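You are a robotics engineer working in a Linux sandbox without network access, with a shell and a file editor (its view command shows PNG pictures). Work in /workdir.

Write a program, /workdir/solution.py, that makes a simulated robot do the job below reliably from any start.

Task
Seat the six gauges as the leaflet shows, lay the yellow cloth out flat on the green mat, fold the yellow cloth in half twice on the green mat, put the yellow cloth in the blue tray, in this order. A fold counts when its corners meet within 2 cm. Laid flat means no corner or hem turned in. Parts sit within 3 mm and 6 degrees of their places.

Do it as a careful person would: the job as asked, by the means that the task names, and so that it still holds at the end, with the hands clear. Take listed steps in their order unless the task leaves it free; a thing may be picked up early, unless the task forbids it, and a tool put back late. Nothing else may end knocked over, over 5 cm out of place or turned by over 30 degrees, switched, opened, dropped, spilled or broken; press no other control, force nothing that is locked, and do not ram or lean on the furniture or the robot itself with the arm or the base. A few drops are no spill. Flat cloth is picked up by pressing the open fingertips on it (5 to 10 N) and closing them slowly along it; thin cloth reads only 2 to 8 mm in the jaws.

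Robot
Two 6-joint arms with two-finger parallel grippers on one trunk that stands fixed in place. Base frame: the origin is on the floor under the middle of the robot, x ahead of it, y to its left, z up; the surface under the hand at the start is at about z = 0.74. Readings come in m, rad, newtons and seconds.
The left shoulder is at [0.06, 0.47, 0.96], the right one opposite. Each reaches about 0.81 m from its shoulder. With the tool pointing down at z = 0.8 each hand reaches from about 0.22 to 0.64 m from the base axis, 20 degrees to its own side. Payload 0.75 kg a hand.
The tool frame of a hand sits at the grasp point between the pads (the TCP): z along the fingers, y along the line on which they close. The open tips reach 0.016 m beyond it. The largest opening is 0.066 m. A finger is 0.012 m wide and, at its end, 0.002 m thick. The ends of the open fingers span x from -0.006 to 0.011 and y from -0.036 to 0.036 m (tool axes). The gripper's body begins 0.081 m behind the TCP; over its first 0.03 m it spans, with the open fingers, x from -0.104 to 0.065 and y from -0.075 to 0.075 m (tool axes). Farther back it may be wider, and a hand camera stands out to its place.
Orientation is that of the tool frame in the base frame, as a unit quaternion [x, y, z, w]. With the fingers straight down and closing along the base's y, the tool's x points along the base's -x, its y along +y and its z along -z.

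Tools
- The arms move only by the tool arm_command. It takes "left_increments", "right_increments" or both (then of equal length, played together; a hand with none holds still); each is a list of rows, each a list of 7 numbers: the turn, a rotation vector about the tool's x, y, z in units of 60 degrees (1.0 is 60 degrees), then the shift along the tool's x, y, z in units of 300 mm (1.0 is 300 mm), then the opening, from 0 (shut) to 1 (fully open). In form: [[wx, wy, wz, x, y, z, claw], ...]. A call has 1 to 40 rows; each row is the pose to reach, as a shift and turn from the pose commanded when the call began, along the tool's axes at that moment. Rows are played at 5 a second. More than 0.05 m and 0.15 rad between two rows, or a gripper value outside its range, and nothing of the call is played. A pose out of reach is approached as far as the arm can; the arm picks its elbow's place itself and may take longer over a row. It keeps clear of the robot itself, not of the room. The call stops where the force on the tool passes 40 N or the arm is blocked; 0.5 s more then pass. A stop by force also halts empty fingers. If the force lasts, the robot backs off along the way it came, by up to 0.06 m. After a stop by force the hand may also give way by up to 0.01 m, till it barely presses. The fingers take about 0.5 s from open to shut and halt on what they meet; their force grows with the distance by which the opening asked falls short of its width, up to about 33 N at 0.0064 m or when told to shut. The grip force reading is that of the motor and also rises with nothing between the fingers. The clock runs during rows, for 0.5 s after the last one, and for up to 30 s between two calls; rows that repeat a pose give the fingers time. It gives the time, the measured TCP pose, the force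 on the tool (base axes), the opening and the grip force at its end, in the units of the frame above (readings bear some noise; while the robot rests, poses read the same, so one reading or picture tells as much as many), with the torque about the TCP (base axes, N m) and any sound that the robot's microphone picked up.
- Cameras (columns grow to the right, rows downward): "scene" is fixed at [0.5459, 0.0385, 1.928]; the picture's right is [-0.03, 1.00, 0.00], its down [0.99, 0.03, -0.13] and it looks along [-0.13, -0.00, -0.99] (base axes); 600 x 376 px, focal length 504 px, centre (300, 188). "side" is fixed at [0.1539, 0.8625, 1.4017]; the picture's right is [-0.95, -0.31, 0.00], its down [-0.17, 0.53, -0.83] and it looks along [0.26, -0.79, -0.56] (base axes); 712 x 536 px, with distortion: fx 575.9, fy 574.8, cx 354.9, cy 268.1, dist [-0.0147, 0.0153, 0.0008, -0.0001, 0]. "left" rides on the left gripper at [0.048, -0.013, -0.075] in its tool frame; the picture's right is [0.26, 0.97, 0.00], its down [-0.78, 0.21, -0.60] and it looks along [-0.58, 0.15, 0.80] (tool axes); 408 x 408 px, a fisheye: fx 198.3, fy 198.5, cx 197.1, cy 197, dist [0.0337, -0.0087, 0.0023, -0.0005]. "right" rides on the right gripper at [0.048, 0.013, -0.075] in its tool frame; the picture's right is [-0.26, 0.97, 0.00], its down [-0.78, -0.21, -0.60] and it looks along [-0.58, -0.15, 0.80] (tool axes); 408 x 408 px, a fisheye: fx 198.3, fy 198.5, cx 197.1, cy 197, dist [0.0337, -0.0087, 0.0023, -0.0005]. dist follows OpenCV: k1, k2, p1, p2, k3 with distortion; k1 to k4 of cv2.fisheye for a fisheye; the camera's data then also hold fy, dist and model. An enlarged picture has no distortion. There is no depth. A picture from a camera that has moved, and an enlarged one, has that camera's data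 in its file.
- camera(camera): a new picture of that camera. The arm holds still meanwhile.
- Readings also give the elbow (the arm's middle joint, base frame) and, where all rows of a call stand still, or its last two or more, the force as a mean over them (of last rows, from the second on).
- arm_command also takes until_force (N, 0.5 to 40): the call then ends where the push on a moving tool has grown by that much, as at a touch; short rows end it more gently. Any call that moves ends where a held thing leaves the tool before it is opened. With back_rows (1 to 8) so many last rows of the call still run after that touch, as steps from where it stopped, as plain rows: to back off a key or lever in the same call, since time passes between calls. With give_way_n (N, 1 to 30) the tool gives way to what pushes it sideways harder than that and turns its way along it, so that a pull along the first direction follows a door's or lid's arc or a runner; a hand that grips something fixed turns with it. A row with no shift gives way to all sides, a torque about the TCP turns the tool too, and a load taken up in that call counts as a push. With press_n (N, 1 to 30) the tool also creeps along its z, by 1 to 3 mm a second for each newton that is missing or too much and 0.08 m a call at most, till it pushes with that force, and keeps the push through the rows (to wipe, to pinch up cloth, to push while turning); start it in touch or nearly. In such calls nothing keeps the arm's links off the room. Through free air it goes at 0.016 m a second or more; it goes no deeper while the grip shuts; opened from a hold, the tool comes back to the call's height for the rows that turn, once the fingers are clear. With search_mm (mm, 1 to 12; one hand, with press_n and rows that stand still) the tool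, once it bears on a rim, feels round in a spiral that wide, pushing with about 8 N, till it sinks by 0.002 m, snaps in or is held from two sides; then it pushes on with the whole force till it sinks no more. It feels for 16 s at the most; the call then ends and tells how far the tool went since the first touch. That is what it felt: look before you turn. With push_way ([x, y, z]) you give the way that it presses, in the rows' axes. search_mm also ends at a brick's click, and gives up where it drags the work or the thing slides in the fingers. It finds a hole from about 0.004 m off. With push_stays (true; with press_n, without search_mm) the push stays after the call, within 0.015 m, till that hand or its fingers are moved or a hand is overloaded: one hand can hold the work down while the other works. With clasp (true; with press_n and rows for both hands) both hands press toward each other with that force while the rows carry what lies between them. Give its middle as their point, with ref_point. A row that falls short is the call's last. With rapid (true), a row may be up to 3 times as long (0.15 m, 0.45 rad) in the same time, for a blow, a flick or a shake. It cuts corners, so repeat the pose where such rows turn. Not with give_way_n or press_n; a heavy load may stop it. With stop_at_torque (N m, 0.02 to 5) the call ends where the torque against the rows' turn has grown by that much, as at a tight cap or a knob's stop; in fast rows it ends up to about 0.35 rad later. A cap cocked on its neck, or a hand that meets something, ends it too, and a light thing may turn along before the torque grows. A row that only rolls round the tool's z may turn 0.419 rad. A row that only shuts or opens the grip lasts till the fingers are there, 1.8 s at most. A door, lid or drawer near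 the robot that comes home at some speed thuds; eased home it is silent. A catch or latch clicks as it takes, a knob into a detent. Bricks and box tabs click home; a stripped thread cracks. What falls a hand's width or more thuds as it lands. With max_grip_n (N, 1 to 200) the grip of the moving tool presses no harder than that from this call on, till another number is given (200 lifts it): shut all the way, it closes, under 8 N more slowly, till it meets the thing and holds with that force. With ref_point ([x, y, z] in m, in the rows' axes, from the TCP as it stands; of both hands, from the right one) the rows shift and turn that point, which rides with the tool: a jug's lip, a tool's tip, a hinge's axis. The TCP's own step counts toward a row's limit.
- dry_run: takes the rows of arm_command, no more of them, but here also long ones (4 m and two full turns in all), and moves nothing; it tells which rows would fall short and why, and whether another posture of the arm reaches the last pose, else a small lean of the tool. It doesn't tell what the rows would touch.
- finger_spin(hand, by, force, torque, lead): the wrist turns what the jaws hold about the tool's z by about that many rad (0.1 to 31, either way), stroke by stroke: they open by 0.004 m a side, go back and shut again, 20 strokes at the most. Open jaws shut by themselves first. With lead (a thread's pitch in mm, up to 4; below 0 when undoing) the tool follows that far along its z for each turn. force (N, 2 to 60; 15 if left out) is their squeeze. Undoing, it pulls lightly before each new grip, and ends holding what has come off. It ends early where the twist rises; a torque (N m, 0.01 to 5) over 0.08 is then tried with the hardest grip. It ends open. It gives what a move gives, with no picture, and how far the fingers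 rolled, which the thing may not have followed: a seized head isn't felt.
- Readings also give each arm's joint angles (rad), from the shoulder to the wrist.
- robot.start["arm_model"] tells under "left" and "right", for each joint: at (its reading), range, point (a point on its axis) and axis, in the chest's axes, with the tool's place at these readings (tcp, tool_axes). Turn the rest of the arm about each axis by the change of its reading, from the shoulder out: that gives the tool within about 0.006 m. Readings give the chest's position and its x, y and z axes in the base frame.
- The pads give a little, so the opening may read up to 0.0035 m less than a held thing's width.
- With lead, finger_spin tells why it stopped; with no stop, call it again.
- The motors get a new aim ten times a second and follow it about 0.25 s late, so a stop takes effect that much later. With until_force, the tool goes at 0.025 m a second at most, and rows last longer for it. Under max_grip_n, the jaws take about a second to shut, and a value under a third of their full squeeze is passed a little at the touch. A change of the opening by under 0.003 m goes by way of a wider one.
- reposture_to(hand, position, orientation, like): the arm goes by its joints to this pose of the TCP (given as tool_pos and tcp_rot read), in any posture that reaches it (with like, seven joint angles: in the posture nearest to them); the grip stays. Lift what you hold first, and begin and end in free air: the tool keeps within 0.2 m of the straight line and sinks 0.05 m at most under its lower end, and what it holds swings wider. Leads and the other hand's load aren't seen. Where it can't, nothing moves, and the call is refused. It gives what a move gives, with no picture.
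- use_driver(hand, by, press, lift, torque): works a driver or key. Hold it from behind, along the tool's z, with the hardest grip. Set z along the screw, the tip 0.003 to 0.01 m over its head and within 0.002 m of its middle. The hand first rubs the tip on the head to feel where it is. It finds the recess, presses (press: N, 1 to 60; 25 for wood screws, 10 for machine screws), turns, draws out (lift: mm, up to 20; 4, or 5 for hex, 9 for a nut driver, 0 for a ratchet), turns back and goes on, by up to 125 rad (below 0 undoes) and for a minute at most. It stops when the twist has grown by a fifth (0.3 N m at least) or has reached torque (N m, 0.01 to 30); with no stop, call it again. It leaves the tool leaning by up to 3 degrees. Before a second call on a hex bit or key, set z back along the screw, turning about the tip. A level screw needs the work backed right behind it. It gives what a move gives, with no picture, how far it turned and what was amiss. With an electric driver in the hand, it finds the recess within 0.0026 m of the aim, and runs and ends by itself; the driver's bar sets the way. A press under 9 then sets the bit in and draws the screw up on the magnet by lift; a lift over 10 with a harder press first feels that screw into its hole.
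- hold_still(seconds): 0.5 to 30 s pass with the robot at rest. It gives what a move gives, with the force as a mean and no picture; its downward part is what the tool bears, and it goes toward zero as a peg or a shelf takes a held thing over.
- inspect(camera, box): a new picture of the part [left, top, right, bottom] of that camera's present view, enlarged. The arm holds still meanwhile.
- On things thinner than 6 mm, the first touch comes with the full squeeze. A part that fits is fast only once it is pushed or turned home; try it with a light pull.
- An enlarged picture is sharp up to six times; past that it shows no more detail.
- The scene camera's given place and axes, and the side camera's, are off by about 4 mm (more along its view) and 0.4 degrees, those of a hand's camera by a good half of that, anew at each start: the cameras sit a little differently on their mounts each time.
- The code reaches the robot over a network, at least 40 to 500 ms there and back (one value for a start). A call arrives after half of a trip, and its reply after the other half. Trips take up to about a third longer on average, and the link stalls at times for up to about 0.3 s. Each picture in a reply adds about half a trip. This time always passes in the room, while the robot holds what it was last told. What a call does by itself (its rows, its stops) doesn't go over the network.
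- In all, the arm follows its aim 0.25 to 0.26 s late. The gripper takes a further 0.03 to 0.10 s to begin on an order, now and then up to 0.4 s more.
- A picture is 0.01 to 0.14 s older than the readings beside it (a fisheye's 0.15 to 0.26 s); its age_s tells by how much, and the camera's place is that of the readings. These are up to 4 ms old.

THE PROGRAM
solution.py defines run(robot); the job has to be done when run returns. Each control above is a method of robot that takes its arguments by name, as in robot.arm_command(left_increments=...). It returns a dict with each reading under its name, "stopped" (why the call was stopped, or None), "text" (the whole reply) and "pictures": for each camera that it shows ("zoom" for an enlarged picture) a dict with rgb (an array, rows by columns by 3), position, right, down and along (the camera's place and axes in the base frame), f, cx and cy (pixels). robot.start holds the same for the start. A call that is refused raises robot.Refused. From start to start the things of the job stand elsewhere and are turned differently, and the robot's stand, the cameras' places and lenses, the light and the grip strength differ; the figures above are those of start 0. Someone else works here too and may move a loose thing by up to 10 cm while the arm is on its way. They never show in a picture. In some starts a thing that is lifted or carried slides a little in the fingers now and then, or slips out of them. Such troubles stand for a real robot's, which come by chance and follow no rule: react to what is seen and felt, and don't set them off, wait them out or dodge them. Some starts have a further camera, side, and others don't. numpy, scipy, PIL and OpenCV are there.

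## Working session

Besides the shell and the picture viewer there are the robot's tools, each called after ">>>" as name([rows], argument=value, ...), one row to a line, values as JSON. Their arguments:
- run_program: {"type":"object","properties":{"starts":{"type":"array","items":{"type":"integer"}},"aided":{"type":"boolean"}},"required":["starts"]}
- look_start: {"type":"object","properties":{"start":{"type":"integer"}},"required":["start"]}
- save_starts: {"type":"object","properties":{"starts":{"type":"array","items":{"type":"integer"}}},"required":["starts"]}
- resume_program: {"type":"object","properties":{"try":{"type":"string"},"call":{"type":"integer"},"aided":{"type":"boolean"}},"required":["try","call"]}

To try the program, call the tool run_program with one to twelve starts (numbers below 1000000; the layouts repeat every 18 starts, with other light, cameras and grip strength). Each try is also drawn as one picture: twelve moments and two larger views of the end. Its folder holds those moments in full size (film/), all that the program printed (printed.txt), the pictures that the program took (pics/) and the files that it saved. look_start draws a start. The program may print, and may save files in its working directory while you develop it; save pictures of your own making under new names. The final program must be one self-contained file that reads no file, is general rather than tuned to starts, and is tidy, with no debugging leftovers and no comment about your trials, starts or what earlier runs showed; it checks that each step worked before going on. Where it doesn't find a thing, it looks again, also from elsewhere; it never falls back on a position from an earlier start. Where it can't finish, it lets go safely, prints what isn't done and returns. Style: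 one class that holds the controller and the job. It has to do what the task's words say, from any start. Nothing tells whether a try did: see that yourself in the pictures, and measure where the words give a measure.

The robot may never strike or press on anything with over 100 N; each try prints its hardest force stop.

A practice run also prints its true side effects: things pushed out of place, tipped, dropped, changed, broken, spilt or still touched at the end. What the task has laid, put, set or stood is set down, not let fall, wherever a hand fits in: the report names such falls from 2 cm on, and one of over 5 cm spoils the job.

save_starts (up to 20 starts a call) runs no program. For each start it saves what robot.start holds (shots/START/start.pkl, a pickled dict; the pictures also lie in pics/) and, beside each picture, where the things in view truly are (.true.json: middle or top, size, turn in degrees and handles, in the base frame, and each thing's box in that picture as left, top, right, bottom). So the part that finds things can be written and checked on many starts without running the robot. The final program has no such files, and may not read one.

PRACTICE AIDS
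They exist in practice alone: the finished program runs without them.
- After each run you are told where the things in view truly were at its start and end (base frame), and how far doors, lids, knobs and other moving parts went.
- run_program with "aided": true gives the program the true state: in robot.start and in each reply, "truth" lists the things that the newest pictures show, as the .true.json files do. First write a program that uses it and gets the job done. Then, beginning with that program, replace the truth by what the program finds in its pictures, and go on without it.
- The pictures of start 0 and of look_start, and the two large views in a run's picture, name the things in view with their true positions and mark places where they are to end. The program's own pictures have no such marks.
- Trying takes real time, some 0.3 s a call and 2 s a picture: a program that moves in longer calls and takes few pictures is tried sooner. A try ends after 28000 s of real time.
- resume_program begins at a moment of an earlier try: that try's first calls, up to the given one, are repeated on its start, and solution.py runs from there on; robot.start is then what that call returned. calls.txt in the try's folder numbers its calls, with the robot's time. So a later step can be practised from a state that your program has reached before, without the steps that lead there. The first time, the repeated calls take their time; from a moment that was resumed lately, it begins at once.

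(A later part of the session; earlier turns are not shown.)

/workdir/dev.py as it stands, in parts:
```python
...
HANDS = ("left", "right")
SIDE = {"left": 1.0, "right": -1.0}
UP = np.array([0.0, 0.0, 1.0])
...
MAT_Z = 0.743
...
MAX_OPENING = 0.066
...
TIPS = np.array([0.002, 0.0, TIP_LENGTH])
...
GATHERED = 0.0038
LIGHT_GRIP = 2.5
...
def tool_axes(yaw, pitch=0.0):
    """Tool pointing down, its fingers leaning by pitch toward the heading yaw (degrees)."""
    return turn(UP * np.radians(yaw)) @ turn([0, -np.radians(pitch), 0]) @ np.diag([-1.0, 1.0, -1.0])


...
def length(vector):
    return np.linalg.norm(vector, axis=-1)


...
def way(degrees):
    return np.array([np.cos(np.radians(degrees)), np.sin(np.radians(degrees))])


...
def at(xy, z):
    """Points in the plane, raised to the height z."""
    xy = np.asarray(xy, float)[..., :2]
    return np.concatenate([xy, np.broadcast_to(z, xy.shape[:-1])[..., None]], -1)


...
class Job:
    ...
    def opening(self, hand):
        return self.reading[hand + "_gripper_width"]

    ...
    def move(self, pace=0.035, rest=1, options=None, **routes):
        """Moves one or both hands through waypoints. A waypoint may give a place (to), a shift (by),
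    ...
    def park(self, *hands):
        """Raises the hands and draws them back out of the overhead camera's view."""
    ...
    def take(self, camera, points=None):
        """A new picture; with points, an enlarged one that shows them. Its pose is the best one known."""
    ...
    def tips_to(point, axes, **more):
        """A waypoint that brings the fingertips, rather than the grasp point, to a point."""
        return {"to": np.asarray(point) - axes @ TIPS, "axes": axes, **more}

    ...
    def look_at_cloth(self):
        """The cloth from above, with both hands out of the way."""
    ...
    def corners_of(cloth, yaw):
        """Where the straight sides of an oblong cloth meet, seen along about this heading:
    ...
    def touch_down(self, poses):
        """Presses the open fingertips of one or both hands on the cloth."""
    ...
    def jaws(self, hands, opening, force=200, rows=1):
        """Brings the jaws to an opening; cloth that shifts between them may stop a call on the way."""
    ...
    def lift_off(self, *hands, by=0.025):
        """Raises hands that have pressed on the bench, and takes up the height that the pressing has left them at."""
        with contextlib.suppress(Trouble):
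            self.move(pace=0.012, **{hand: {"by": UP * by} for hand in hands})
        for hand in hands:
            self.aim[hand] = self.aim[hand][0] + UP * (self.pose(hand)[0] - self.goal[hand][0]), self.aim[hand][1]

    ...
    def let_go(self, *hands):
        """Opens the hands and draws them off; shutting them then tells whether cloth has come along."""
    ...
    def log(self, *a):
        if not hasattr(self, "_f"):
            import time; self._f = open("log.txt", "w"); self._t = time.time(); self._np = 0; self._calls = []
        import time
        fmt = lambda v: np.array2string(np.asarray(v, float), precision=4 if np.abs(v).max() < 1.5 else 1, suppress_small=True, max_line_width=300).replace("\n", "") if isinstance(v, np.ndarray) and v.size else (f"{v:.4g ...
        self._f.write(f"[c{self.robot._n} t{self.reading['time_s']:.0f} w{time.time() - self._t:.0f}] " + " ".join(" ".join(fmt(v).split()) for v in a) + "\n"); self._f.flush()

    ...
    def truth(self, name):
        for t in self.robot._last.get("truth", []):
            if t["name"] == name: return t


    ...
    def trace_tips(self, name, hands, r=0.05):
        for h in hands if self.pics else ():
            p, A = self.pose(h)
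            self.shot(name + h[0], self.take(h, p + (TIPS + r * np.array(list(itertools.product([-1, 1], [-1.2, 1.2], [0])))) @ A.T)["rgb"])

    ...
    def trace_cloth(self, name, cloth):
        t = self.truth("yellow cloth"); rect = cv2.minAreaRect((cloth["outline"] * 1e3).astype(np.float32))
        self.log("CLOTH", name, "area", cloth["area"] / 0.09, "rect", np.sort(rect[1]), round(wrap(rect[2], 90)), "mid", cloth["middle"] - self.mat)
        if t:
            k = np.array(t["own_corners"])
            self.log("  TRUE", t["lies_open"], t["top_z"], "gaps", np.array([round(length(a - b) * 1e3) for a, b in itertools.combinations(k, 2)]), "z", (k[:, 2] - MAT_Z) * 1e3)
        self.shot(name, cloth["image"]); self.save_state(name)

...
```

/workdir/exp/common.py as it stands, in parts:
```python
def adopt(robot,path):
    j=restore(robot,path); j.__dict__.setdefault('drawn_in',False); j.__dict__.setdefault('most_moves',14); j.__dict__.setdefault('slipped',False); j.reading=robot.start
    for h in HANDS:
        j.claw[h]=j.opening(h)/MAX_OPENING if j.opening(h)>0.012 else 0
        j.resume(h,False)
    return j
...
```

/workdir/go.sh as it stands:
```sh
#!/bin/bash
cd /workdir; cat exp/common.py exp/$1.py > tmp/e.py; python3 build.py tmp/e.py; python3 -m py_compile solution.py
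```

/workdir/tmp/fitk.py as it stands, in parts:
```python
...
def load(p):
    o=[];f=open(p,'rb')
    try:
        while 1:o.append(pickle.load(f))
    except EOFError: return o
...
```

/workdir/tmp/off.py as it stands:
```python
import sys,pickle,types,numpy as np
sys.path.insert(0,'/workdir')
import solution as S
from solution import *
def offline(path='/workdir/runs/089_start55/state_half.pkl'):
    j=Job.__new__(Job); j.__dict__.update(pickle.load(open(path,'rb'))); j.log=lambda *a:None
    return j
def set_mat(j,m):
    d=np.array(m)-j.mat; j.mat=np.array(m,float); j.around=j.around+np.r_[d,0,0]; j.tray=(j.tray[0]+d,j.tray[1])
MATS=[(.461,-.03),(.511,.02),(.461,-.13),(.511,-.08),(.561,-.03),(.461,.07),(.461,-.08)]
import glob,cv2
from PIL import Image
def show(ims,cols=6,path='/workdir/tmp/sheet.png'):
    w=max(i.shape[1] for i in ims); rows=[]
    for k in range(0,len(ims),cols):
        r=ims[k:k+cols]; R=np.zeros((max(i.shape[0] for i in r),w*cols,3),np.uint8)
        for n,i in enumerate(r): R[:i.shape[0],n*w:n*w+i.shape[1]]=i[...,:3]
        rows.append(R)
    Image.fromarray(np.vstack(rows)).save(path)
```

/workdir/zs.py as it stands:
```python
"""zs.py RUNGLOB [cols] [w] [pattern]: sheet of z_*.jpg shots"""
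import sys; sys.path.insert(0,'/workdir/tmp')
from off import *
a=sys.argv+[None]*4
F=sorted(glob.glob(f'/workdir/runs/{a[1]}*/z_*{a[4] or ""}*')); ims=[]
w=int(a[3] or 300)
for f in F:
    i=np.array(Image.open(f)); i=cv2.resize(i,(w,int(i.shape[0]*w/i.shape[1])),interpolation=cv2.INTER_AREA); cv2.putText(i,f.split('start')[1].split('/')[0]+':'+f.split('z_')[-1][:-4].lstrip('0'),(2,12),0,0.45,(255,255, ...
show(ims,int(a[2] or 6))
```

>>> resume_program(try="099_start55", call=314, aided=true)

```text
start 55: the program ran to its end; ended at 607 s after 21 calls; force stops 0; side effects: none; picture: runs/105_start55/film.png
truly, at the start (base frame, m): green plug gauge middle [0.341, 0.231, 0.778], turned -74.0 degrees; orange plug gauge middle [0.33, 0.326, 0.778], turned -102.0 degrees; blue plug gauge middle [0.43, 0.564, 0.778], turned 67.0 degrees; black plug gauge middle [0.47, 0.445, 0.778], turned -1.0 degrees; small ring gauge middle [0.372, 0.417, 0.748], turned -155.0 degrees; large ring gauge middle [0.526, 0.507, 0.75], turned 5.0 degrees; yellow cloth middle [0.414, -0.378, 0.759], its own corners [[0.354, -0.329, 0.765], [0.393, -0.428, 0.742], [0.354, -0.422, 0.741], [0.449, -0.274, 0.741]], 19% lying open; green mat top [0.511, 0.02, 0.743], turned 90.0 degrees; cloth tray top [0.636, -0.315, 0.744], turned -90.0 degrees; gauge stand middle [0.586, 0.355, 0.762], turned -90.0 degrees; blue tray middle [0.636, -0.315, 0.755], turned -90.0 degrees
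truly, at the end (base frame, m): green plug gauge middle [0.614, 0.43, 0.792], turned 6.0 degrees; orange plug gauge middle [0.615, 0.382, 0.792], turned -141.0 degrees; blue plug gauge middle [0.616, 0.331, 0.792], turned 80.0 degrees; black plug gauge middle [0.617, 0.279, 0.792], turned -47.0 degrees; small ring gauge middle [0.56, 0.4, 0.778], turned -152.0 degrees; large ring gauge middle [0.561, 0.308, 0.78], turned -27.0 degrees; yellow cloth middle [0.419, -0.042, 0.752], its own corners [[0.361, -0.123, 0.744], [0.362, -0.125, 0.745], [0.366, -0.126, 0.759], [0.362, -0.095, 0.751]], 26% lying open; green mat top [0.511, 0.02, 0.743], turned 90.0 degrees; cloth tray top [0.636, -0.315, 0.744], turned -90.0 degrees
```

```bash
cd /workdir; echo '{"curve":[[0.12,0.05,0.1],[0.33,0.075,0.35],[0.6,0.075,0.6],[0.85,0.055,0.85],[1.0,0.03,1],[1,0.012,1]]}' > tmp/variant.json
```

```text
(no output)
```

>>> resume_program(try="099_start55", call=314, aided=true)

```text
start 55: the program ran to its end; ended at 603 s after 20 calls; force stops 0; side effects: none; picture: runs/106_start55/film.png
truly, at the start (base frame, m): green plug gauge middle [0.341, 0.231, 0.778], turned -74.0 degrees; orange plug gauge middle [0.33, 0.326, 0.778], turned -102.0 degrees; blue plug gauge middle [0.43, 0.564, 0.778], turned 67.0 degrees; black plug gauge middle [0.47, 0.445, 0.778], turned -1.0 degrees; small ring gauge middle [0.372, 0.417, 0.748], turned -155.0 degrees; large ring gauge middle [0.526, 0.507, 0.75], turned 5.0 degrees; yellow cloth middle [0.414, -0.378, 0.759], its own corners [[0.354, -0.329, 0.765], [0.393, -0.428, 0.742], [0.354, -0.422, 0.741], [0.449, -0.274, 0.741]], 19% lying open; green mat top [0.511, 0.02, 0.743], turned 90.0 degrees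; cloth tray top [0.636, -0.315, 0.744], turned -90.0 degrees; gauge stand middle [0.586, 0.355, 0.762], turned -90.0 degrees; blue tray middle [0.636, -0.315, 0.755], turned -90.0 degrees
truly, at the end (base frame, m): green plug gauge middle [0.614, 0.43, 0.792], turned 6.0 degrees; orange plug gauge middle [0.615, 0.382, 0.792], turned -141.0 degrees; blue plug gauge middle [0.616, 0.331, 0.792], turned 80.0 degrees; black plug gauge middle [0.617, 0.279, 0.792], turned -47.0 degrees; small ring gauge middle [0.56, 0.4, 0.778], turned -152.0 degrees; large ring gauge middle [0.561, 0.308, 0.78], turned -27.0 degrees; yellow cloth middle [0.42, -0.059, 0.75], its own corners [[0.36, -0.123, 0.744], [0.362, -0.127, 0.745], [0.36, -0.135, 0.768], [0.349, -0.128, 0.755]], 25% lying open; green mat top [0.511, 0.02, 0.743], turned 90.0 degrees; cloth tray top [0.636, -0.315, 0.744], turned -90.0 degrees
```

```bash
cd /workdir && grep -hE "PINCH| K |TRUE" runs/10[456]_start55/log.txt | cut -c1-200; python3 zs.py "10[456]" 3 300
```

```text
[c10 t586 w17] PINCH l2.6mm/3N
[c19 t603 w38] TRUE 0.36 0.776 gaps [ 2. 18. 272. 17. 273. 274.] z [ 1. 2. 18. 11.]
[c20 t603 w39] K quarter 0.36 [-149, -146, 1] [-147, -147, 2] [-153, -148, 18] [-155, 126, 11]
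[c11 t589 w23] PINCH l2.6mm/3N
[c20 t606 w44] TRUE 0.26 0.789 gaps [ 2. 16. 29. 15. 31. 32.] z [ 1. 2. 16. 8.]
[c21 t606 w44] K quarter 0.26 [-147, -148, 1] [-146, -150, 2] [-142, -151, 16] [-146, -120, 8]
[c10 t586 w18] PINCH l2.6mm/3N
[c19 t602 w42] TRUE 0.25 0.773 gaps [ 5. 27. 16. 24. 16. 18.] z [ 1. 2. 25. 12.]
[c20 t602 w43] K quarter 0.25 [-148, -148, 1] [-146, -152, 2] [-148, -160, 25] [-159, -153, 12]
```

```bash
cd /workdir; grep -E " mv " runs/104_start55/log.txt | cut -c1-170 | sed -n 3,14p; grep -E " mv " runs/099_start55/log.txt | cut -c1-170 | tail -13
```

```text
[c6 t580 w5] mv 5 l:[0.365,0.162,0.762] e[-1.2,-2.0,-2.4] F[-9,9,13] w65.7 g0.0 {'press_n': 6.5, 'push_way': [0.24192189559942578, 0.0, 0.9702957262750261]}
[c8 t583 w12] mv 8 l:[0.367,0.161,0.762] e[0.8,-2.5,-2.2] F[-8,10,8] w3.3 g0.5 {'max_grip_n': 200}
[c9 t585 w14] mv 3 l:[0.367,0.161,0.762] e[0.9,-2.7,-2.2] F[-7,9,9] w2.6 g3.2 {'max_grip_n': 2.5}
[c10 t586 w17] mv 4 l:[0.366,0.162,0.783] e[0.3,-1.8,-5.5] F[-1,2,-10] w2.6 g2.9
[c12 t592 w28] mv 24 l:[0.355,-0.11,0.772] e[-1.7,-1.6,2.7] F[-6,15,4] w2.6 g2.5
[c13 t594 w30] mv 3 l:[0.355,-0.112,0.772] e[-1.5,-3.4,2.9] F[0,2,4] w16.5 g0.1 {'max_grip_n': 200}
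[c14 t595 w32] mv 5 l:[0.362,-0.117,0.776] e[-1.5,-2.3,1.6] F[-11,24,4] w33.3 g0.1
[c15 t597 w34] mv 6 l:[0.357,-0.113,0.851] e[0.3,-3.2,7.0] F[11,-24,-6] w33.3 g0.0
[c16 t599 w35] mv 3 l:[0.356,-0.112,0.851] e[-0.2,-2.1,6.9] F[7,-16,-6] w0.0 g16.3 {'max_grip_n': 200}
[c17 t603 w37] mv 19 l:[0.154,0.22,1.062] e[4.4,0.2,2.3] F[5,-11,3] w0.0 g15.8
[c27 t577 w65] mv 4 l:[0.365,0.164,0.764] e[-0.7,0.0,-0.3] F[0,1,6] w65.7 g0.2
[c28 t579 w66] mv 5 l:[0.365,0.163,0.762] e[-0.8,-0.4,-2.0] F[-6,7,14] w65.3 g0.0 {'press_n': 6.5, 'push_way': [0.24192189559942578, 0.0, 0.9702957262750261]}
[c30 t582 w73] mv 8 l:[0.363,0.16,0.761] e[-3.0,-3.7,-2.6] F[-2,3,1] w4.0 g0.0 {'max_grip_n': 200} stopped in row 7 (left hand): the held thing left the tool; the command
[c31 t584 w76] mv 4 l:[0.363,0.16,0.761] e[0.2,-0.4,-0.1] F[2,0,4] w4.0 g0.1 {'max_grip_n': 200}
[c32 t585 w79] mv 3 l:[0.363,0.16,0.761] e[0.1,-0.5,-0.1] F[2,0,5] w2.6 g3.1 {'max_grip_n': 2.5}
[c33 t587 w83] mv 4 l:[0.362,0.16,0.786] e[-0.5,-0.2,0.0] F[1,0,-9] w2.3 g3.1
[c35 t590 w92] mv 13 l:[0.364,-0.004,0.87] e[2.1,-0.0,1.4] F[-11,21,0] w2.0 g2.7
[c38 t594 w101] mv 10 l:[0.359,-0.11,0.771] e[2.4,-1.1,2.4] F[-8,20,5] w2.0 g1.9
[c41 t596 w106] mv 3 l:[0.358,-0.112,0.772] e[2.0,-3.1,2.9] F[-1,0,4] w16.2 g0.0 {'max_grip_n': 200}
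[c42 t597 w109] mv 5 l:[0.366,-0.116,0.777] e[2.4,-1.0,2.6] F[-12,25,4] w32.7 g0.0
[c43 t599 w111] mv 6 l:[0.358,-0.112,0.844] e[1.9,-1.8,-0.0] F[1,0,-8] w32.7 g0.1
[c44 t601 w112] mv 3 l:[0.358,-0.113,0.849] e[1.3,-3.0,4.4] F[3,-4,-6] w0.0 g16.7 {'max_grip_n': 200}
[c45 t605 w114] mv 19 l:[0.151,0.223,1.059] e[0.6,2.5,-1.1] F[5,-11,4] w0.0 g17.6
```

View /workdir/tmp/sheet.png

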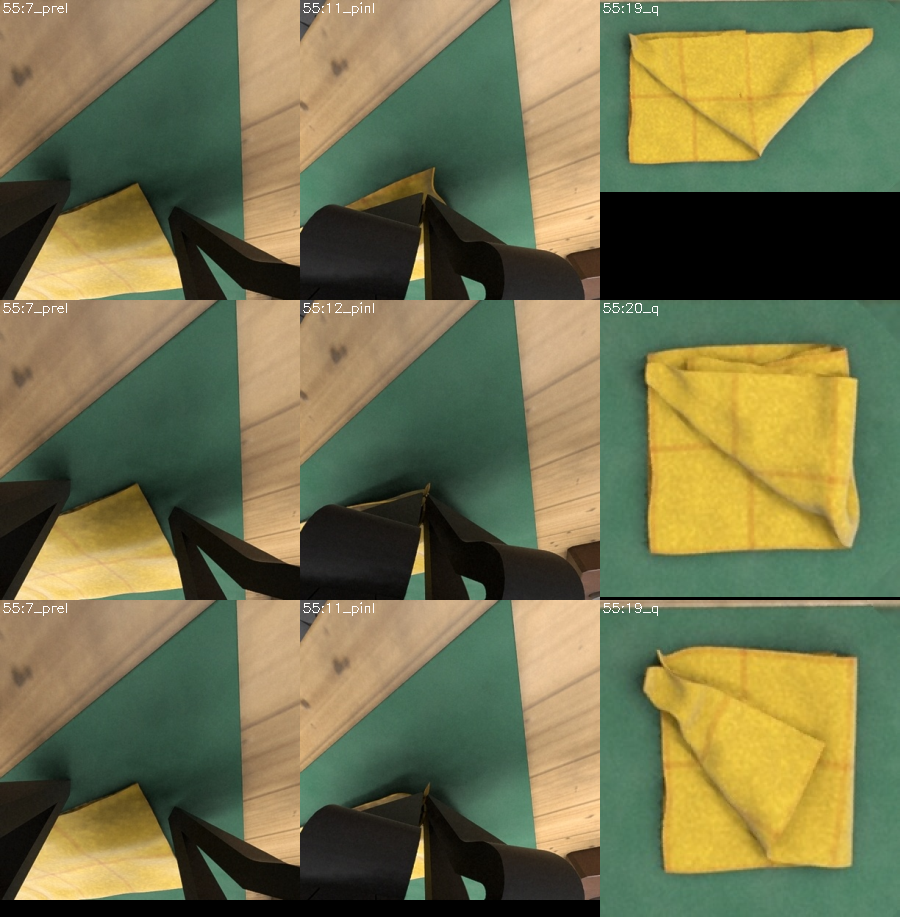

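```bash
cd /workdir && cat >> exp/common.py <<'EOF'
def straddle_trial(j,name,hand,corner,inward,depth,pitch,press=6.5,rows=6,ahead=0.0,turned=0):
    p=corner+depth*way(inward)
    pose=j.tips_to(at(p,MAT_Z),tool_axes(inward+turned,pitch),claw=1.0)
    j.touch_down({hand:pose})
    if press!=6.5: j.move(rest=0,options={'press_n':press,'push_way':(-UP@j.goal[hand][1]).tolist()},**{hand:{'rows':5}})
    with contextlib.suppress(Trouble): j.move(rest=0,options={'max_grip_n':200},**{hand:{'claw':GATHERED/MAX_OPENING,'rows':rows,'by':at(ahead*way(inward),0)}})
    j.jaws([hand],GATHERED); j.jaws([hand],0,LIGHT_GRIP); j.lift_off(hand,by=0.035)
    j.trace_tips(name,[hand]); j.take('scene')
    P,A=j.pose(hand); tip=P+A@TIPS; K=np.array(j.truth('yellow cloth')['own_corners'])+[-0.003,0.005,0]
    K=K[np.argsort(length(K-tip))[:2]]-tip
    F=np.array([at(way(inward),0),at(way(inward+90),0),UP])
    j.log('TRIAL',name,depth,pitch,f"{j.opening(hand)*1e3:.1f}mm",np.round(K@F.T*1e3).astype(int).tolist())
    j.move(pace=0.015,**{hand:{'by':-UP*0.027}}); j.let_go(hand); j.park(hand)
EOF
cat > exp/e48.py <<'EOF'
def run(robot):
    import json
    j=adopt(robot,'/workdir/runs/099_start55/state_half.pkl'); j.pics=True
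    for pair in json.load(open('/workdir/tmp/variant.json')):
        c=j.look_at_cloth(); k=j.corners_of(c,0)
        for h,v,q in zip(HANDS,pair,k):
            straddle_trial(j,h[0],h,q,-45*SIDE[h],**v)
    j.trace_cloth('end',j.look_at_cloth())
EOF
./go.sh e48; echo '[[{"depth":0.025,"pitch":0},{"depth":0.025,"pitch":0}],[{"depth":0.025,"pitch":0},{"depth":0.025,"pitch":0}]]' > tmp/variant.json
```

```text
(no output)
```

>>> resume_program(try="099_start55", call=314, aided=true)

```text
start 55: the program ran to its end; ended at 685 s after 70 calls; force stops 0; side effects: none; picture: runs/107_start55/film.png
truly, at the start (base frame, m): green plug gauge middle [0.341, 0.231, 0.778], turned -74.0 degrees; orange plug gauge middle [0.33, 0.326, 0.778], turned -102.0 degrees; blue plug gauge middle [0.43, 0.564, 0.778], turned 67.0 degrees; black plug gauge middle [0.47, 0.445, 0.778], turned -1.0 degrees; small ring gauge middle [0.372, 0.417, 0.748], turned -155.0 degrees; large ring gauge middle [0.526, 0.507, 0.75], turned 5.0 degrees; yellow cloth middle [0.414, -0.378, 0.759], its own corners [[0.354, -0.329, 0.765], [0.393, -0.428, 0.742], [0.354, -0.422, 0.741], [0.449, -0.274, 0.741]], 19% lying open; green mat top [0.511, 0.02, 0.743], turned 90.0 degrees; cloth tray top [0.636, -0.315, 0.744], turned -90.0 degrees; gauge stand middle [0.586, 0.355, 0.762], turned -90.0 degrees; blue tray middle [0.636, -0.315, 0.755], turned -90.0 degrees
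truly, at the end (base frame, m): green plug gauge middle [0.614, 0.43, 0.792], turned 6.0 degrees; orange plug gauge middle [0.615, 0.382, 0.792], turned -141.0 degrees; blue plug gauge middle [0.616, 0.331, 0.792], turned 80.0 degrees; black plug gauge middle [0.617, 0.279, 0.792], turned -47.0 degrees; small ring gauge middle [0.56, 0.4, 0.778], turned -152.0 degrees; large ring gauge middle [0.561, 0.308, 0.78], turned -27.0 degrees; yellow cloth middle [0.424, 0.016, 0.751], its own corners [[0.364, -0.105, 0.745], [0.375, -0.116, 0.762], [0.346, 0.142, 0.757], [0.355, 0.144, 0.744]], 42% lying open; green mat top [0.511, 0.02, 0.743], turned 90.0 degrees; cloth tray top [0.636, -0.315, 0.744], turned -90.0 degrees
```

```bash
cd /workdir && grep -hE "TRIAL|TRUE" runs/107_start55/log.txt | cut -c1-200; python3 zs.py "107" 5 240
```

```text
[c12 t590 w24] TRIAL l 0.025 0 3.3mm [[-5, 1, 0], [-8, 1, 8]]
[c28 t616 w58] TRIAL r 0.025 0 3.0mm [[0, 1, 8], [-4, 3, 11]]
[c46 t643 w90] TRIAL l 0.025 0 4.0mm [[-4, 1, 2], [-7, 1, 8]]
[c62 t673 w130] TRIAL r 0.025 0 5.9mm [[-23, 8, -1], [-26, -3, 18]]
[c70 t685 w144] TRUE 0.42 0.784 gaps [ 23. 248. 249. 260. 261. 16.] z [ 2. 19. 14. 1.]
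```

```bash
cd /workdir && cat src/p6_fold.py && cat src/init.txt && cat exp/common.py | head -120 && cat exp/e24.py && wc src/*
```

```text
#BEGIN CONSTANTS
DRAPE_CURVE = ((0.17, 0.152, 0), (0.15, 0.122, 0), (0.08, 0.092, -10), (0.035, 0.047, -20), (0, 0.013, -30))
TURN_OVER_CURVE = ((0.12, 0.055, 0.1), (0.33, 0.11, 0.35), (0.6, 0.11, 0.6), (0.82, 0.065, 0.85), (0.96, 0.03, 1), (1, 0.012, 1))
TRAY_CURVE = ((0.1, 0.27), (0.1, 0.215), (0.07, 0.175), (0.005, 0.115), (-0.05, 0.06), (-0.085, 0.022))
#END CONSTANTS
    # ---------------------------------------------------------------- folding the cloth and putting it away

    def half_line(self, cloth, near, far, inward):
        """The point of a side hem that halves it: at the middle stripe if that shows, else between its corners."""
        along, middle = unit(far - near), (near + far) / 2
        slides, depths = np.arange(-0.025, 0.0251, MAP_STEP), np.arange(-0.02, 0.045, MAP_STEP)
        points = middle + slides[:, None, None] * along + depths[:, None] * inward
        cells = np.moveaxis((points - cloth["origin"]) / MAP_STEP, -1, 0)
        inside = ndimage.map_coordinates(cloth["mask"].astype(np.float32), cells, order=1)
        red = ndimage.map_coordinates(self.tints(cloth["image"])[0], cells, order=1)[:, (inside > 0.9).all(0)][:, 4:].mean(1)
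        slide = slides[red.argmax()] if red.max() > np.median(red) + 0.025 else 0.0
        self.log("half", slide, red.max() - np.median(red))  #dbg
        return middle + slide * along + (depths[-1] - inside.sum(1).mean() * MAP_STEP) * inward

    def folding_hand(self):
        """The hand that can reach both ends of the cloth once it is folded in half."""
        return HANDS[int(self.mat[1] < -0.055)]

    def fold_once(self, cloth):
        """Lifts the cloth by its half line, so that it hangs double, and lays it outward with its hems toward the robot."""
        corners, poses = self.corners_of(cloth, 0), {}
        across = unit(corners[0] + corners[3] - corners[1] - corners[2])
        for hand, near, far in zip(HANDS, corners[:2], corners[:1:-1]):
            inward = -SIDE[hand] * across
            pose = self.plan_pinch(hand, self.half_line(cloth, near, far, inward) + 0.014 * inward, heading(across) - 90, heading(inward))[1]
            if not pose:
                raise Trouble("the cloth's half line is out of reach")
            poses[hand] = dict(pose, claw=0.04 / MAX_OPENING)
        hold = self.hold_of(poses)
        crease = np.array([max(self.mat[0] - 0.02, 0.49),
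                           np.clip(0.03 * SIDE[self.folding_hand()], self.mat[1] - 0.025, self.mat[1] + 0.025)])
        steps = [(self.hold_of(poses, 14, tilt), (crease - [back, 0], MAT_Z + height, 0)) for back, height, tilt in DRAPE_CURVE]
        steps = [self.abreast(held._replace(span=hold.span - 0.005), [place])
                 for held, place in [(hold, (hold.middle, MAT_Z + 0.152, hold.yaw))] + steps]
        self.pinch(poses, LIGHT_GRIP)
        self.move(pace=0.025, rest=4, **{hand: [step[hand][0] for step in steps[:2]] for hand in HANDS})
        self.check_hold(*HANDS)
        self.move(pace=0.02, **{hand: [step[hand][0] for step in steps[2:]] for hand in HANDS})
        self.let_go(*HANDS)

    def plan_straddle(self, hand, corner, inward, depth):
        """A pinch that takes all layers at a corner: both fingers stand on the bench, one at each side of it."""
        pose = self.plan_pinch(hand, corner + depth * way(inward), inward + 90, inward)[1]
        if not pose:
            raise Trouble("the cloth's corner is out of reach")
        return dict(pose, claw=1.0)

    def fold_again(self, cloth, curve=TURN_OVER_CURVE, bulge=0.0):
        """Takes both hem corners at one end of the strip, and turns them over onto those at the other end."""
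        hand, corners = self.folding_hand(), self.corners_of(cloth, 0)
        side, yaw = SIDE[hand], heading(corners[0] - corners[1]) - 90
        start, end = corners[:2] if hand == "left" else corners[1::-1]
        pose = self.plan_straddle(hand, start, yaw - 45 * side, 0.02)
        start, end = start + 0.02 * way(yaw - 45 * side), end + 0.012 * way(yaw + 45 * side)
        route = [self.within_reach(hand, at(start + part * (end - start) + bulge * np.sin(np.pi * part) * way(yaw), MAT_Z + height), turn(UP * np.pi / 2 * side * turned) @ pose["axes"])
                 for part, height, turned in curve]
        self.pinch({hand: pose}, LIGHT_GRIP)
        self.move(pace=0.02, **{hand: route})
        self.check_hold(hand)
        self.let_go(hand)

    def put_away(self, cloth):
        """Takes the folded cloth by its four corners, and draws it down into the tray."""
        corners, side = self.corners_of(cloth, 0), SIDE[self.folding_hand()]
        corner, apex = corners[[1, 3] if side > 0 else [0, 2]]
        inward, (middle, yaw) = heading(apex - corner), self.tray
        pose = self.plan_straddle("right", corner, inward, 0.022)
        lift = [self.within_reach("right", at(corner + part * (apex - corner), MAT_Z + height), pose["axes"])
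                for part, height in ((0.3, 0.1), (0.6, 0.18), (0.8, 0.27))]
        axes = turn(UP * np.radians(yaw + 45 * side - inward)) @ pose["axes"]
        lay = [self.within_reach("right", at(middle + far * way(yaw + 45 * side), MAT_Z + height), axes) for far, height in TRAY_CURVE]
        self.pinch({"right": pose}, FIRM_GRIP)
        self.move(pace=0.025, right=lift)
        self.check_hold("right")
        self.trace_side("up", at(cloth["middle"], 0.9), 0.15)  #dbg
        self.move(pace=0.03, rest=4, right=lay[:2])
        self.trace_side("over", at(middle, 0.85), 0.15)  #dbg
        self.move(pace=0.02, right=lay[2:])
        self.let_go("right")
        self.scene_pose = self.mat = self.mat_yaw = self.mat_mask = self.map = self.tiles = None
        self.stand = self.overhead = self.outlines = self.held = None
        self.places, self.seated = {}, []
        self.tray = self.around = None
        self.tried = []
        self.drawn_in = self.slipped = False
        self.most_moves = 14

def adopt(robot,path):
    j=restore(robot,path); j.__dict__.setdefault('drawn_in',False); j.__dict__.setdefault('most_moves',14); j.__dict__.setdefault('slipped',False); j.reading=robot.start
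    for h in HANDS:
        j.claw[h]=j.opening(h)/MAX_OPENING if j.opening(h)>0.012 else 0
        j.resume(h,False)
    return j
def look(j,name,r=0.17):
    cloth=j.look_at_cloth(); j.trace_cloth(name,cloth); j.trace_side(name+'s',at(cloth['middle'],0.75),r); return cloth
def close_up(j,hand,p,name,yaw=None,pitch=35,r=0.03):
    yaw=j.bearing(hand,p) if yaw is None else yaw
    pose=j.tips_to(at(p-0.055*way(yaw),0.775),tool_axes(yaw,pitch))
    j.reach_over(hand,pose['to'],pose['axes'],1.0)
    j.shot(name,j.take(hand,at(p,0.75)+r*np.array(list(itertools.product([-1,1],[-1,1],[-.4,.4]))))['rgb'])
def corners(j,name=''):
    j.take('scene'); t=j.truth('yellow cloth')
    if t: j.log('K',name,t['lies_open'],*[str(np.round((np.array(k)-at(j.mat,MAT_Z))*1e3).astype(int).tolist()) for k in t['own_corners']])
def tips_of(c):
    o=c['outline']; return np.array([o[np.argmax(o@way(a))] for a in (135,225,315,45)])
def trial(j,name,hand,point,across,shift=0.0,press=6.5,opening=0.05,up=0.04,gathered=0.006,roll=0,roll2=None):
    pose=j.plan_pinch(hand,point,across,across)[1]
    if not pose: j.log(name,'no reach'); return
    pose['claw']=opening/MAX_OPENING
    ax=at(way(across+90),0); tip=pose['to']+pose['axes']@TIPS; A0=pose['axes']
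    A=turn(-ax*np.radians(roll))@A0
    pose.update(j.tips_to(tip+UP*opening/2*np.sin(np.radians(roll)),A)); j.log('pitch',np.degrees(np.arccos(-A0[2,2])),'closing',A[:,1])
    A2=turn(-ax*np.radians(roll if roll2 is None else roll2))@A0
    j.touch_down({hand:pose})
    if press!=6.5:
        j.move(rest=0,options={'press_n':press,'push_way':(-UP@j.goal[hand][1]).tolist()},**{hand:{'rows':5}})
    j.trace_tips(name+'pre',[hand])
    try: j.move(rest=2,options={'max_grip_n':200},**{hand:{'claw':gathered/MAX_OPENING,'rows':6,'axes':A2,'by':at(shift*way(across),0)+(A-A2)@TIPS-UP*opening/2*np.sin(np.radians(roll))}})
    except Trouble as t: j.log('stopped',t); j.jaws([hand],gathered,rows=2)
    j.jaws([hand],0,LIGHT_GRIP); j.lift_off(hand,by=up)
    j.log('TRIAL',name,f"{j.opening(hand)*1e3:.1f}mm/{j.reading[hand+'_finger_force']:.0f}N"); corners(j,name)
    j.trace_tips(name,[hand]); j.trace_side(name+'s',at(point,0.76),0.08)
    j.move(pace=0.015,**{hand:{'by':-UP*(up-0.01)}}); j.let_go(hand)
def rolled_grip(j,hand,point,across,shift=0.018,opening=0.044,roll=7,roll2=20,gathered=0.005,force=LIGHT_GRIP):
    pose=j.plan_pinch(hand,point,across,across)[1]
    ax=at(way(across+90),0); tip=pose['to']+pose['axes']@TIPS; A0=pose['axes']
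    A=turn(-ax*np.radians(roll))@A0; rise=opening/2*np.sin(np.radians(roll))
    pose.update(j.tips_to(tip+UP*rise,A),claw=opening/MAX_OPENING)
    A2=turn(-ax*np.radians(roll2))@A0
    j.touch_down({hand:pose}); j.trace_tips('pre',[hand])
    with contextlib.suppress(Trouble): j.move(rest=2,options={'max_grip_n':200},**{hand:{'claw':gathered/MAX_OPENING,'rows':6,'axes':A2,'by':at(shift*way(across),0)+(A-A2)@TIPS-UP*rise}})
    j.jaws([hand],gathered); j.jaws([hand],0,force); j.lift_off(hand)
    j.log('PINCH',f"{j.opening(hand)*1e3:.1f}mm/{j.reading[hand+'_finger_force']:.0f}N"); j.trace_tips('pin',[hand])
    return A0
def turn_over(j,start,end,level,short,mid):
    along=unit(end-start); axis=at(way(heading(along)+90),0)
    route=[j.first_feasible(lambda tilt: j.within_reach("right", at(start + part * (end - short * along - start), MAT_Z + height), turn(axis * np.radians(tilt)) @ level), range(most, -40, -5))
           for part, height, most in ((0.2, 0.06, -20), (0.4, 0.10, 0), (0.62, 0.10, 20), (0.8, 0.065, 35), (0.95, 0.03, 40), (1, 0.012, 40))]
    j.move(pace=0.02,right=route[:2]); corners(j,'up'); j.trace_side('up',at(mid,0.8),0.15)
    j.move(pace=0.02,right=route[2:]); corners(j,'down'); j.trace_side('down',at(mid,0.8),0.15)
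    j.let_go('right')
def fold_two(j):
    c=j.look_at_cloth(); k=j.corners_of(c,45); u=unit(k[2]-k[3]); v=unit(k[0]-k[3]); yaw=heading(u)
    off=0.062
    start=k[3]+off*v; end=k[2]+off*unit(k[1]-k[2])
    left=j.plan_straddle('left',k[3],yaw-45,41)
    level=j.plan_pinch('right',start,yaw,yaw,38)[1]['axes']
    ahead=at(u,0); A=turn(np.cross(ahead,UP)*np.radians(14))@level
    j.pinch({'left':left},LIGHT_GRIP)
    j.move(pace=0.015,left={'to':left['to']+at(0.008*way(yaw-45),0.05)})
    pose=j.tips_to(at(start+0.003*u,MAT_Z+0.0095),A,claw=0.05/MAX_OPENING)
    high=pose['to']+at(0.05*v-0.01*u,0.04)
    j.log('gaps',[round(j.hand_gap([j.goal['left'],(p,A)])*1e3) for p in (pose['to'],high,pose['to']+UP*0.03)])
    j.move(right=[dict(pose,to=at(high[:2]+0.05*v,0.9)),{'to':high}])
    j.locate('right'); j.trim('right')
    j.move(pace=0.012,rest=2,right=[{'to':pose['to']+UP*0.028},{'to':pose['to']}]); j.trim('right')
    j.trace_tips('pre',['right']); j.trace_side('pre',at(start,0.76),0.08)
    with contextlib.suppress(Trouble): j.move(rest=1,right={'claw':0.006/MAX_OPENING,'by':at(0.018*u,0.002),'rows':6})
    j.jaws(['right'],0.006); j.jaws(['right'],0,LIGHT_GRIP); j.log('PINCH',j.opening('right')*1e3)
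    j.trace_tips('pin',['right'])
    j.jaws(['left'],0.016); j.move(pace=0.015,left=[{'by':-0.03*j.goal['left'][1][:,2]},{'by':UP*0.05}]); j.park('left')
    corners(j,'held')
    turn_over(j,start+0.02*u,end,level,0.02,c['middle'])
    c=look(j,'b',0.12); corners(j,'quarter'); j.log(*j.measure(c,45)); j.save_state('quarter')
def drape_out(j,cloth,Y=0):
    corners_, poses = j.corners_of(cloth, 0), {}
    across = unit(corners_[0] + corners_[3] - corners_[1] - corners_[2])
    for hand, near, far in zip(HANDS, corners_[:2], corners_[:1:-1]):
        inward = -SIDE[hand] * across
        poses[hand] = j.plan_pinch(hand, j.half_line(cloth, near, far, inward) + 0.014 * inward, heading(across) - 90, heading(inward))[1]
        poses[hand]['claw']=0.04/MAX_OPENING
    hold = j.hold_of(poses); hold = hold._replace(span=hold.span - 0.005)
    crease=np.array([max(j.mat[0]-0.02,0.49),j.mat[1]])
    path=[(crease-far*way(Y),z,Y) for far,z in ((0.17,0.895),(0.15,0.865),(0.08,0.835),(0.035,0.79),(0,0.756))]
    hang=j.abreast(hold,[(hold.middle,0.895,hold.yaw),path[0]])
    lay=[j.abreast(j.hold_of(poses,14,t)._replace(span=hold.span),[p]) for p,t in zip(path[1:],(0,-10,-20,-30))]
    lay={h:[r[h][0] for r in lay] for h in HANDS}
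    j.log('dirs',*[lay[h][-1]['axes'][:,2] for h in HANDS])
    j.pinch(poses, LIGHT_GRIP); j.move(pace=0.025, rest=4, **hang); j.check_hold(*HANDS)
    j.move(pace=0.02, **lay); j.let_go(*HANDS)
def flip(j,c,hand,arc=((0.12,0.055,0.1),(0.33,0.11,0.35),(0.6,0.11,0.6),(0.82,0.065,0.85),(0.96,0.03,1),(1,0.012,1))):
    k=j.corners_of(c,0); s=SIDE[hand]; a,b=(k[0],k[1]) if s>0 else (k[1],k[0])
    yaw=heading(k[0]-k[1])-90
    pose=j.plan_straddle(hand,a,yaw-45*s)
    start=a+0.02*way(yaw-45*s); end=b+0.012*way(yaw+45*s)
    route=[j.within_reach(hand,at(start+p*(end-start),MAT_Z+h),turn(UP*np.radians(90*s*t))@pose['axes']) for p,h,t in arc]
    j.log('dirs',*[p['axes'][:,2] for p in route])
    j.pinch({hand:pose},LIGHT_GRIP)
    j.move(pace=0.02,**{hand:route[:3]}); corners(j,'up'); j.trace_side('up',at(c['middle'],0.8),0.15)
    j.move(pace=0.02,**{hand:route[3:]}); corners(j,'down'); j.trace_side('down',at(c['middle'],0.8),0.15)
    j.let_go(hand)
    c=look(j,'q',0.12); corners(j,'quarter'); j.log(*j.measure(c,0)); j.save_state('quarter')
def straddle_trial(j,name,hand,corner,inward,depth,pitch,press=6.5,rows=6,ahead=0.0,turned=0):
    p=corner+depth*way(inward)
    pose=j.tips_to(at(p,MAT_Z),tool_axes(inward+turned,pitch),claw=1.0)
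    j.touch_down({hand:pose})
    if press!=6.5: j.move(rest=0,options={'press_n':press,'push_way':(-UP@j.goal[hand][1]).tolist()},**{hand:{'rows':5}})
    with contextlib.suppress(Trouble): j.move(rest=0,options={'max_grip_n':200},**{hand:{'claw':GATHERED/MAX_OPENING,'rows':rows,'by':at(ahead*way(inward),0)}})
    j.jaws([hand],GATHERED); j.jaws([hand],0,LIGHT_GRIP); j.lift_off(hand,by=0.035)
    j.trace_tips(name,[hand]); j.take('scene')
    P,A=j.pose(hand); tip=P+A@TIPS; K=np.array(j.truth('yellow cloth')['own_corners'])+[-0.003,0.005,0]
    K=K[np.argsort(length(K-tip))[:2]]-tip
    F=np.array([at(way(inward),0),at(way(inward+90),0),UP])
    j.log('TRIAL',name,depth,pitch,f"{j.opening(hand)*1e3:.1f}mm",np.round(K@F.T*1e3).astype(int).tolist())
    j.move(pace=0.015,**{hand:{'by':-UP*0.027}}); j.let_go(hand); j.park(hand)
def run(robot):
    j=Job(Spy(robot)); j.log('go'); j.survey(); j.calibrate()
    try: j.seat_gauges()
    except Trouble as e: j.log('GAUGES FAILED',e); j.look_at_gauges()
    j.log('GAUGES DONE',len(j.seated)); j.save_state('seated')
    cloth=j.lay_flat(); j.log('IS FLAT'); j.save_state('flat')
    j.fold_once(cloth)
    j.trace_cloth('half',j.look_at_cloth())
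    74    449   4443 src/dbg.py
     7     43    346 src/init.txt
   103    341   2830 src/p0_head.py
   245   1565  14398 src/p1_arm.py
   334   2091  19290 src/p2_see.py
    50    341   2771 src/p3_room.py
   449   3126  27489 src/p4_gauges.py
   496   3316  28921 src/p5_cloth.py
    84    678   5594 src/p6_fold.py
  1842  11950 106082 total
```

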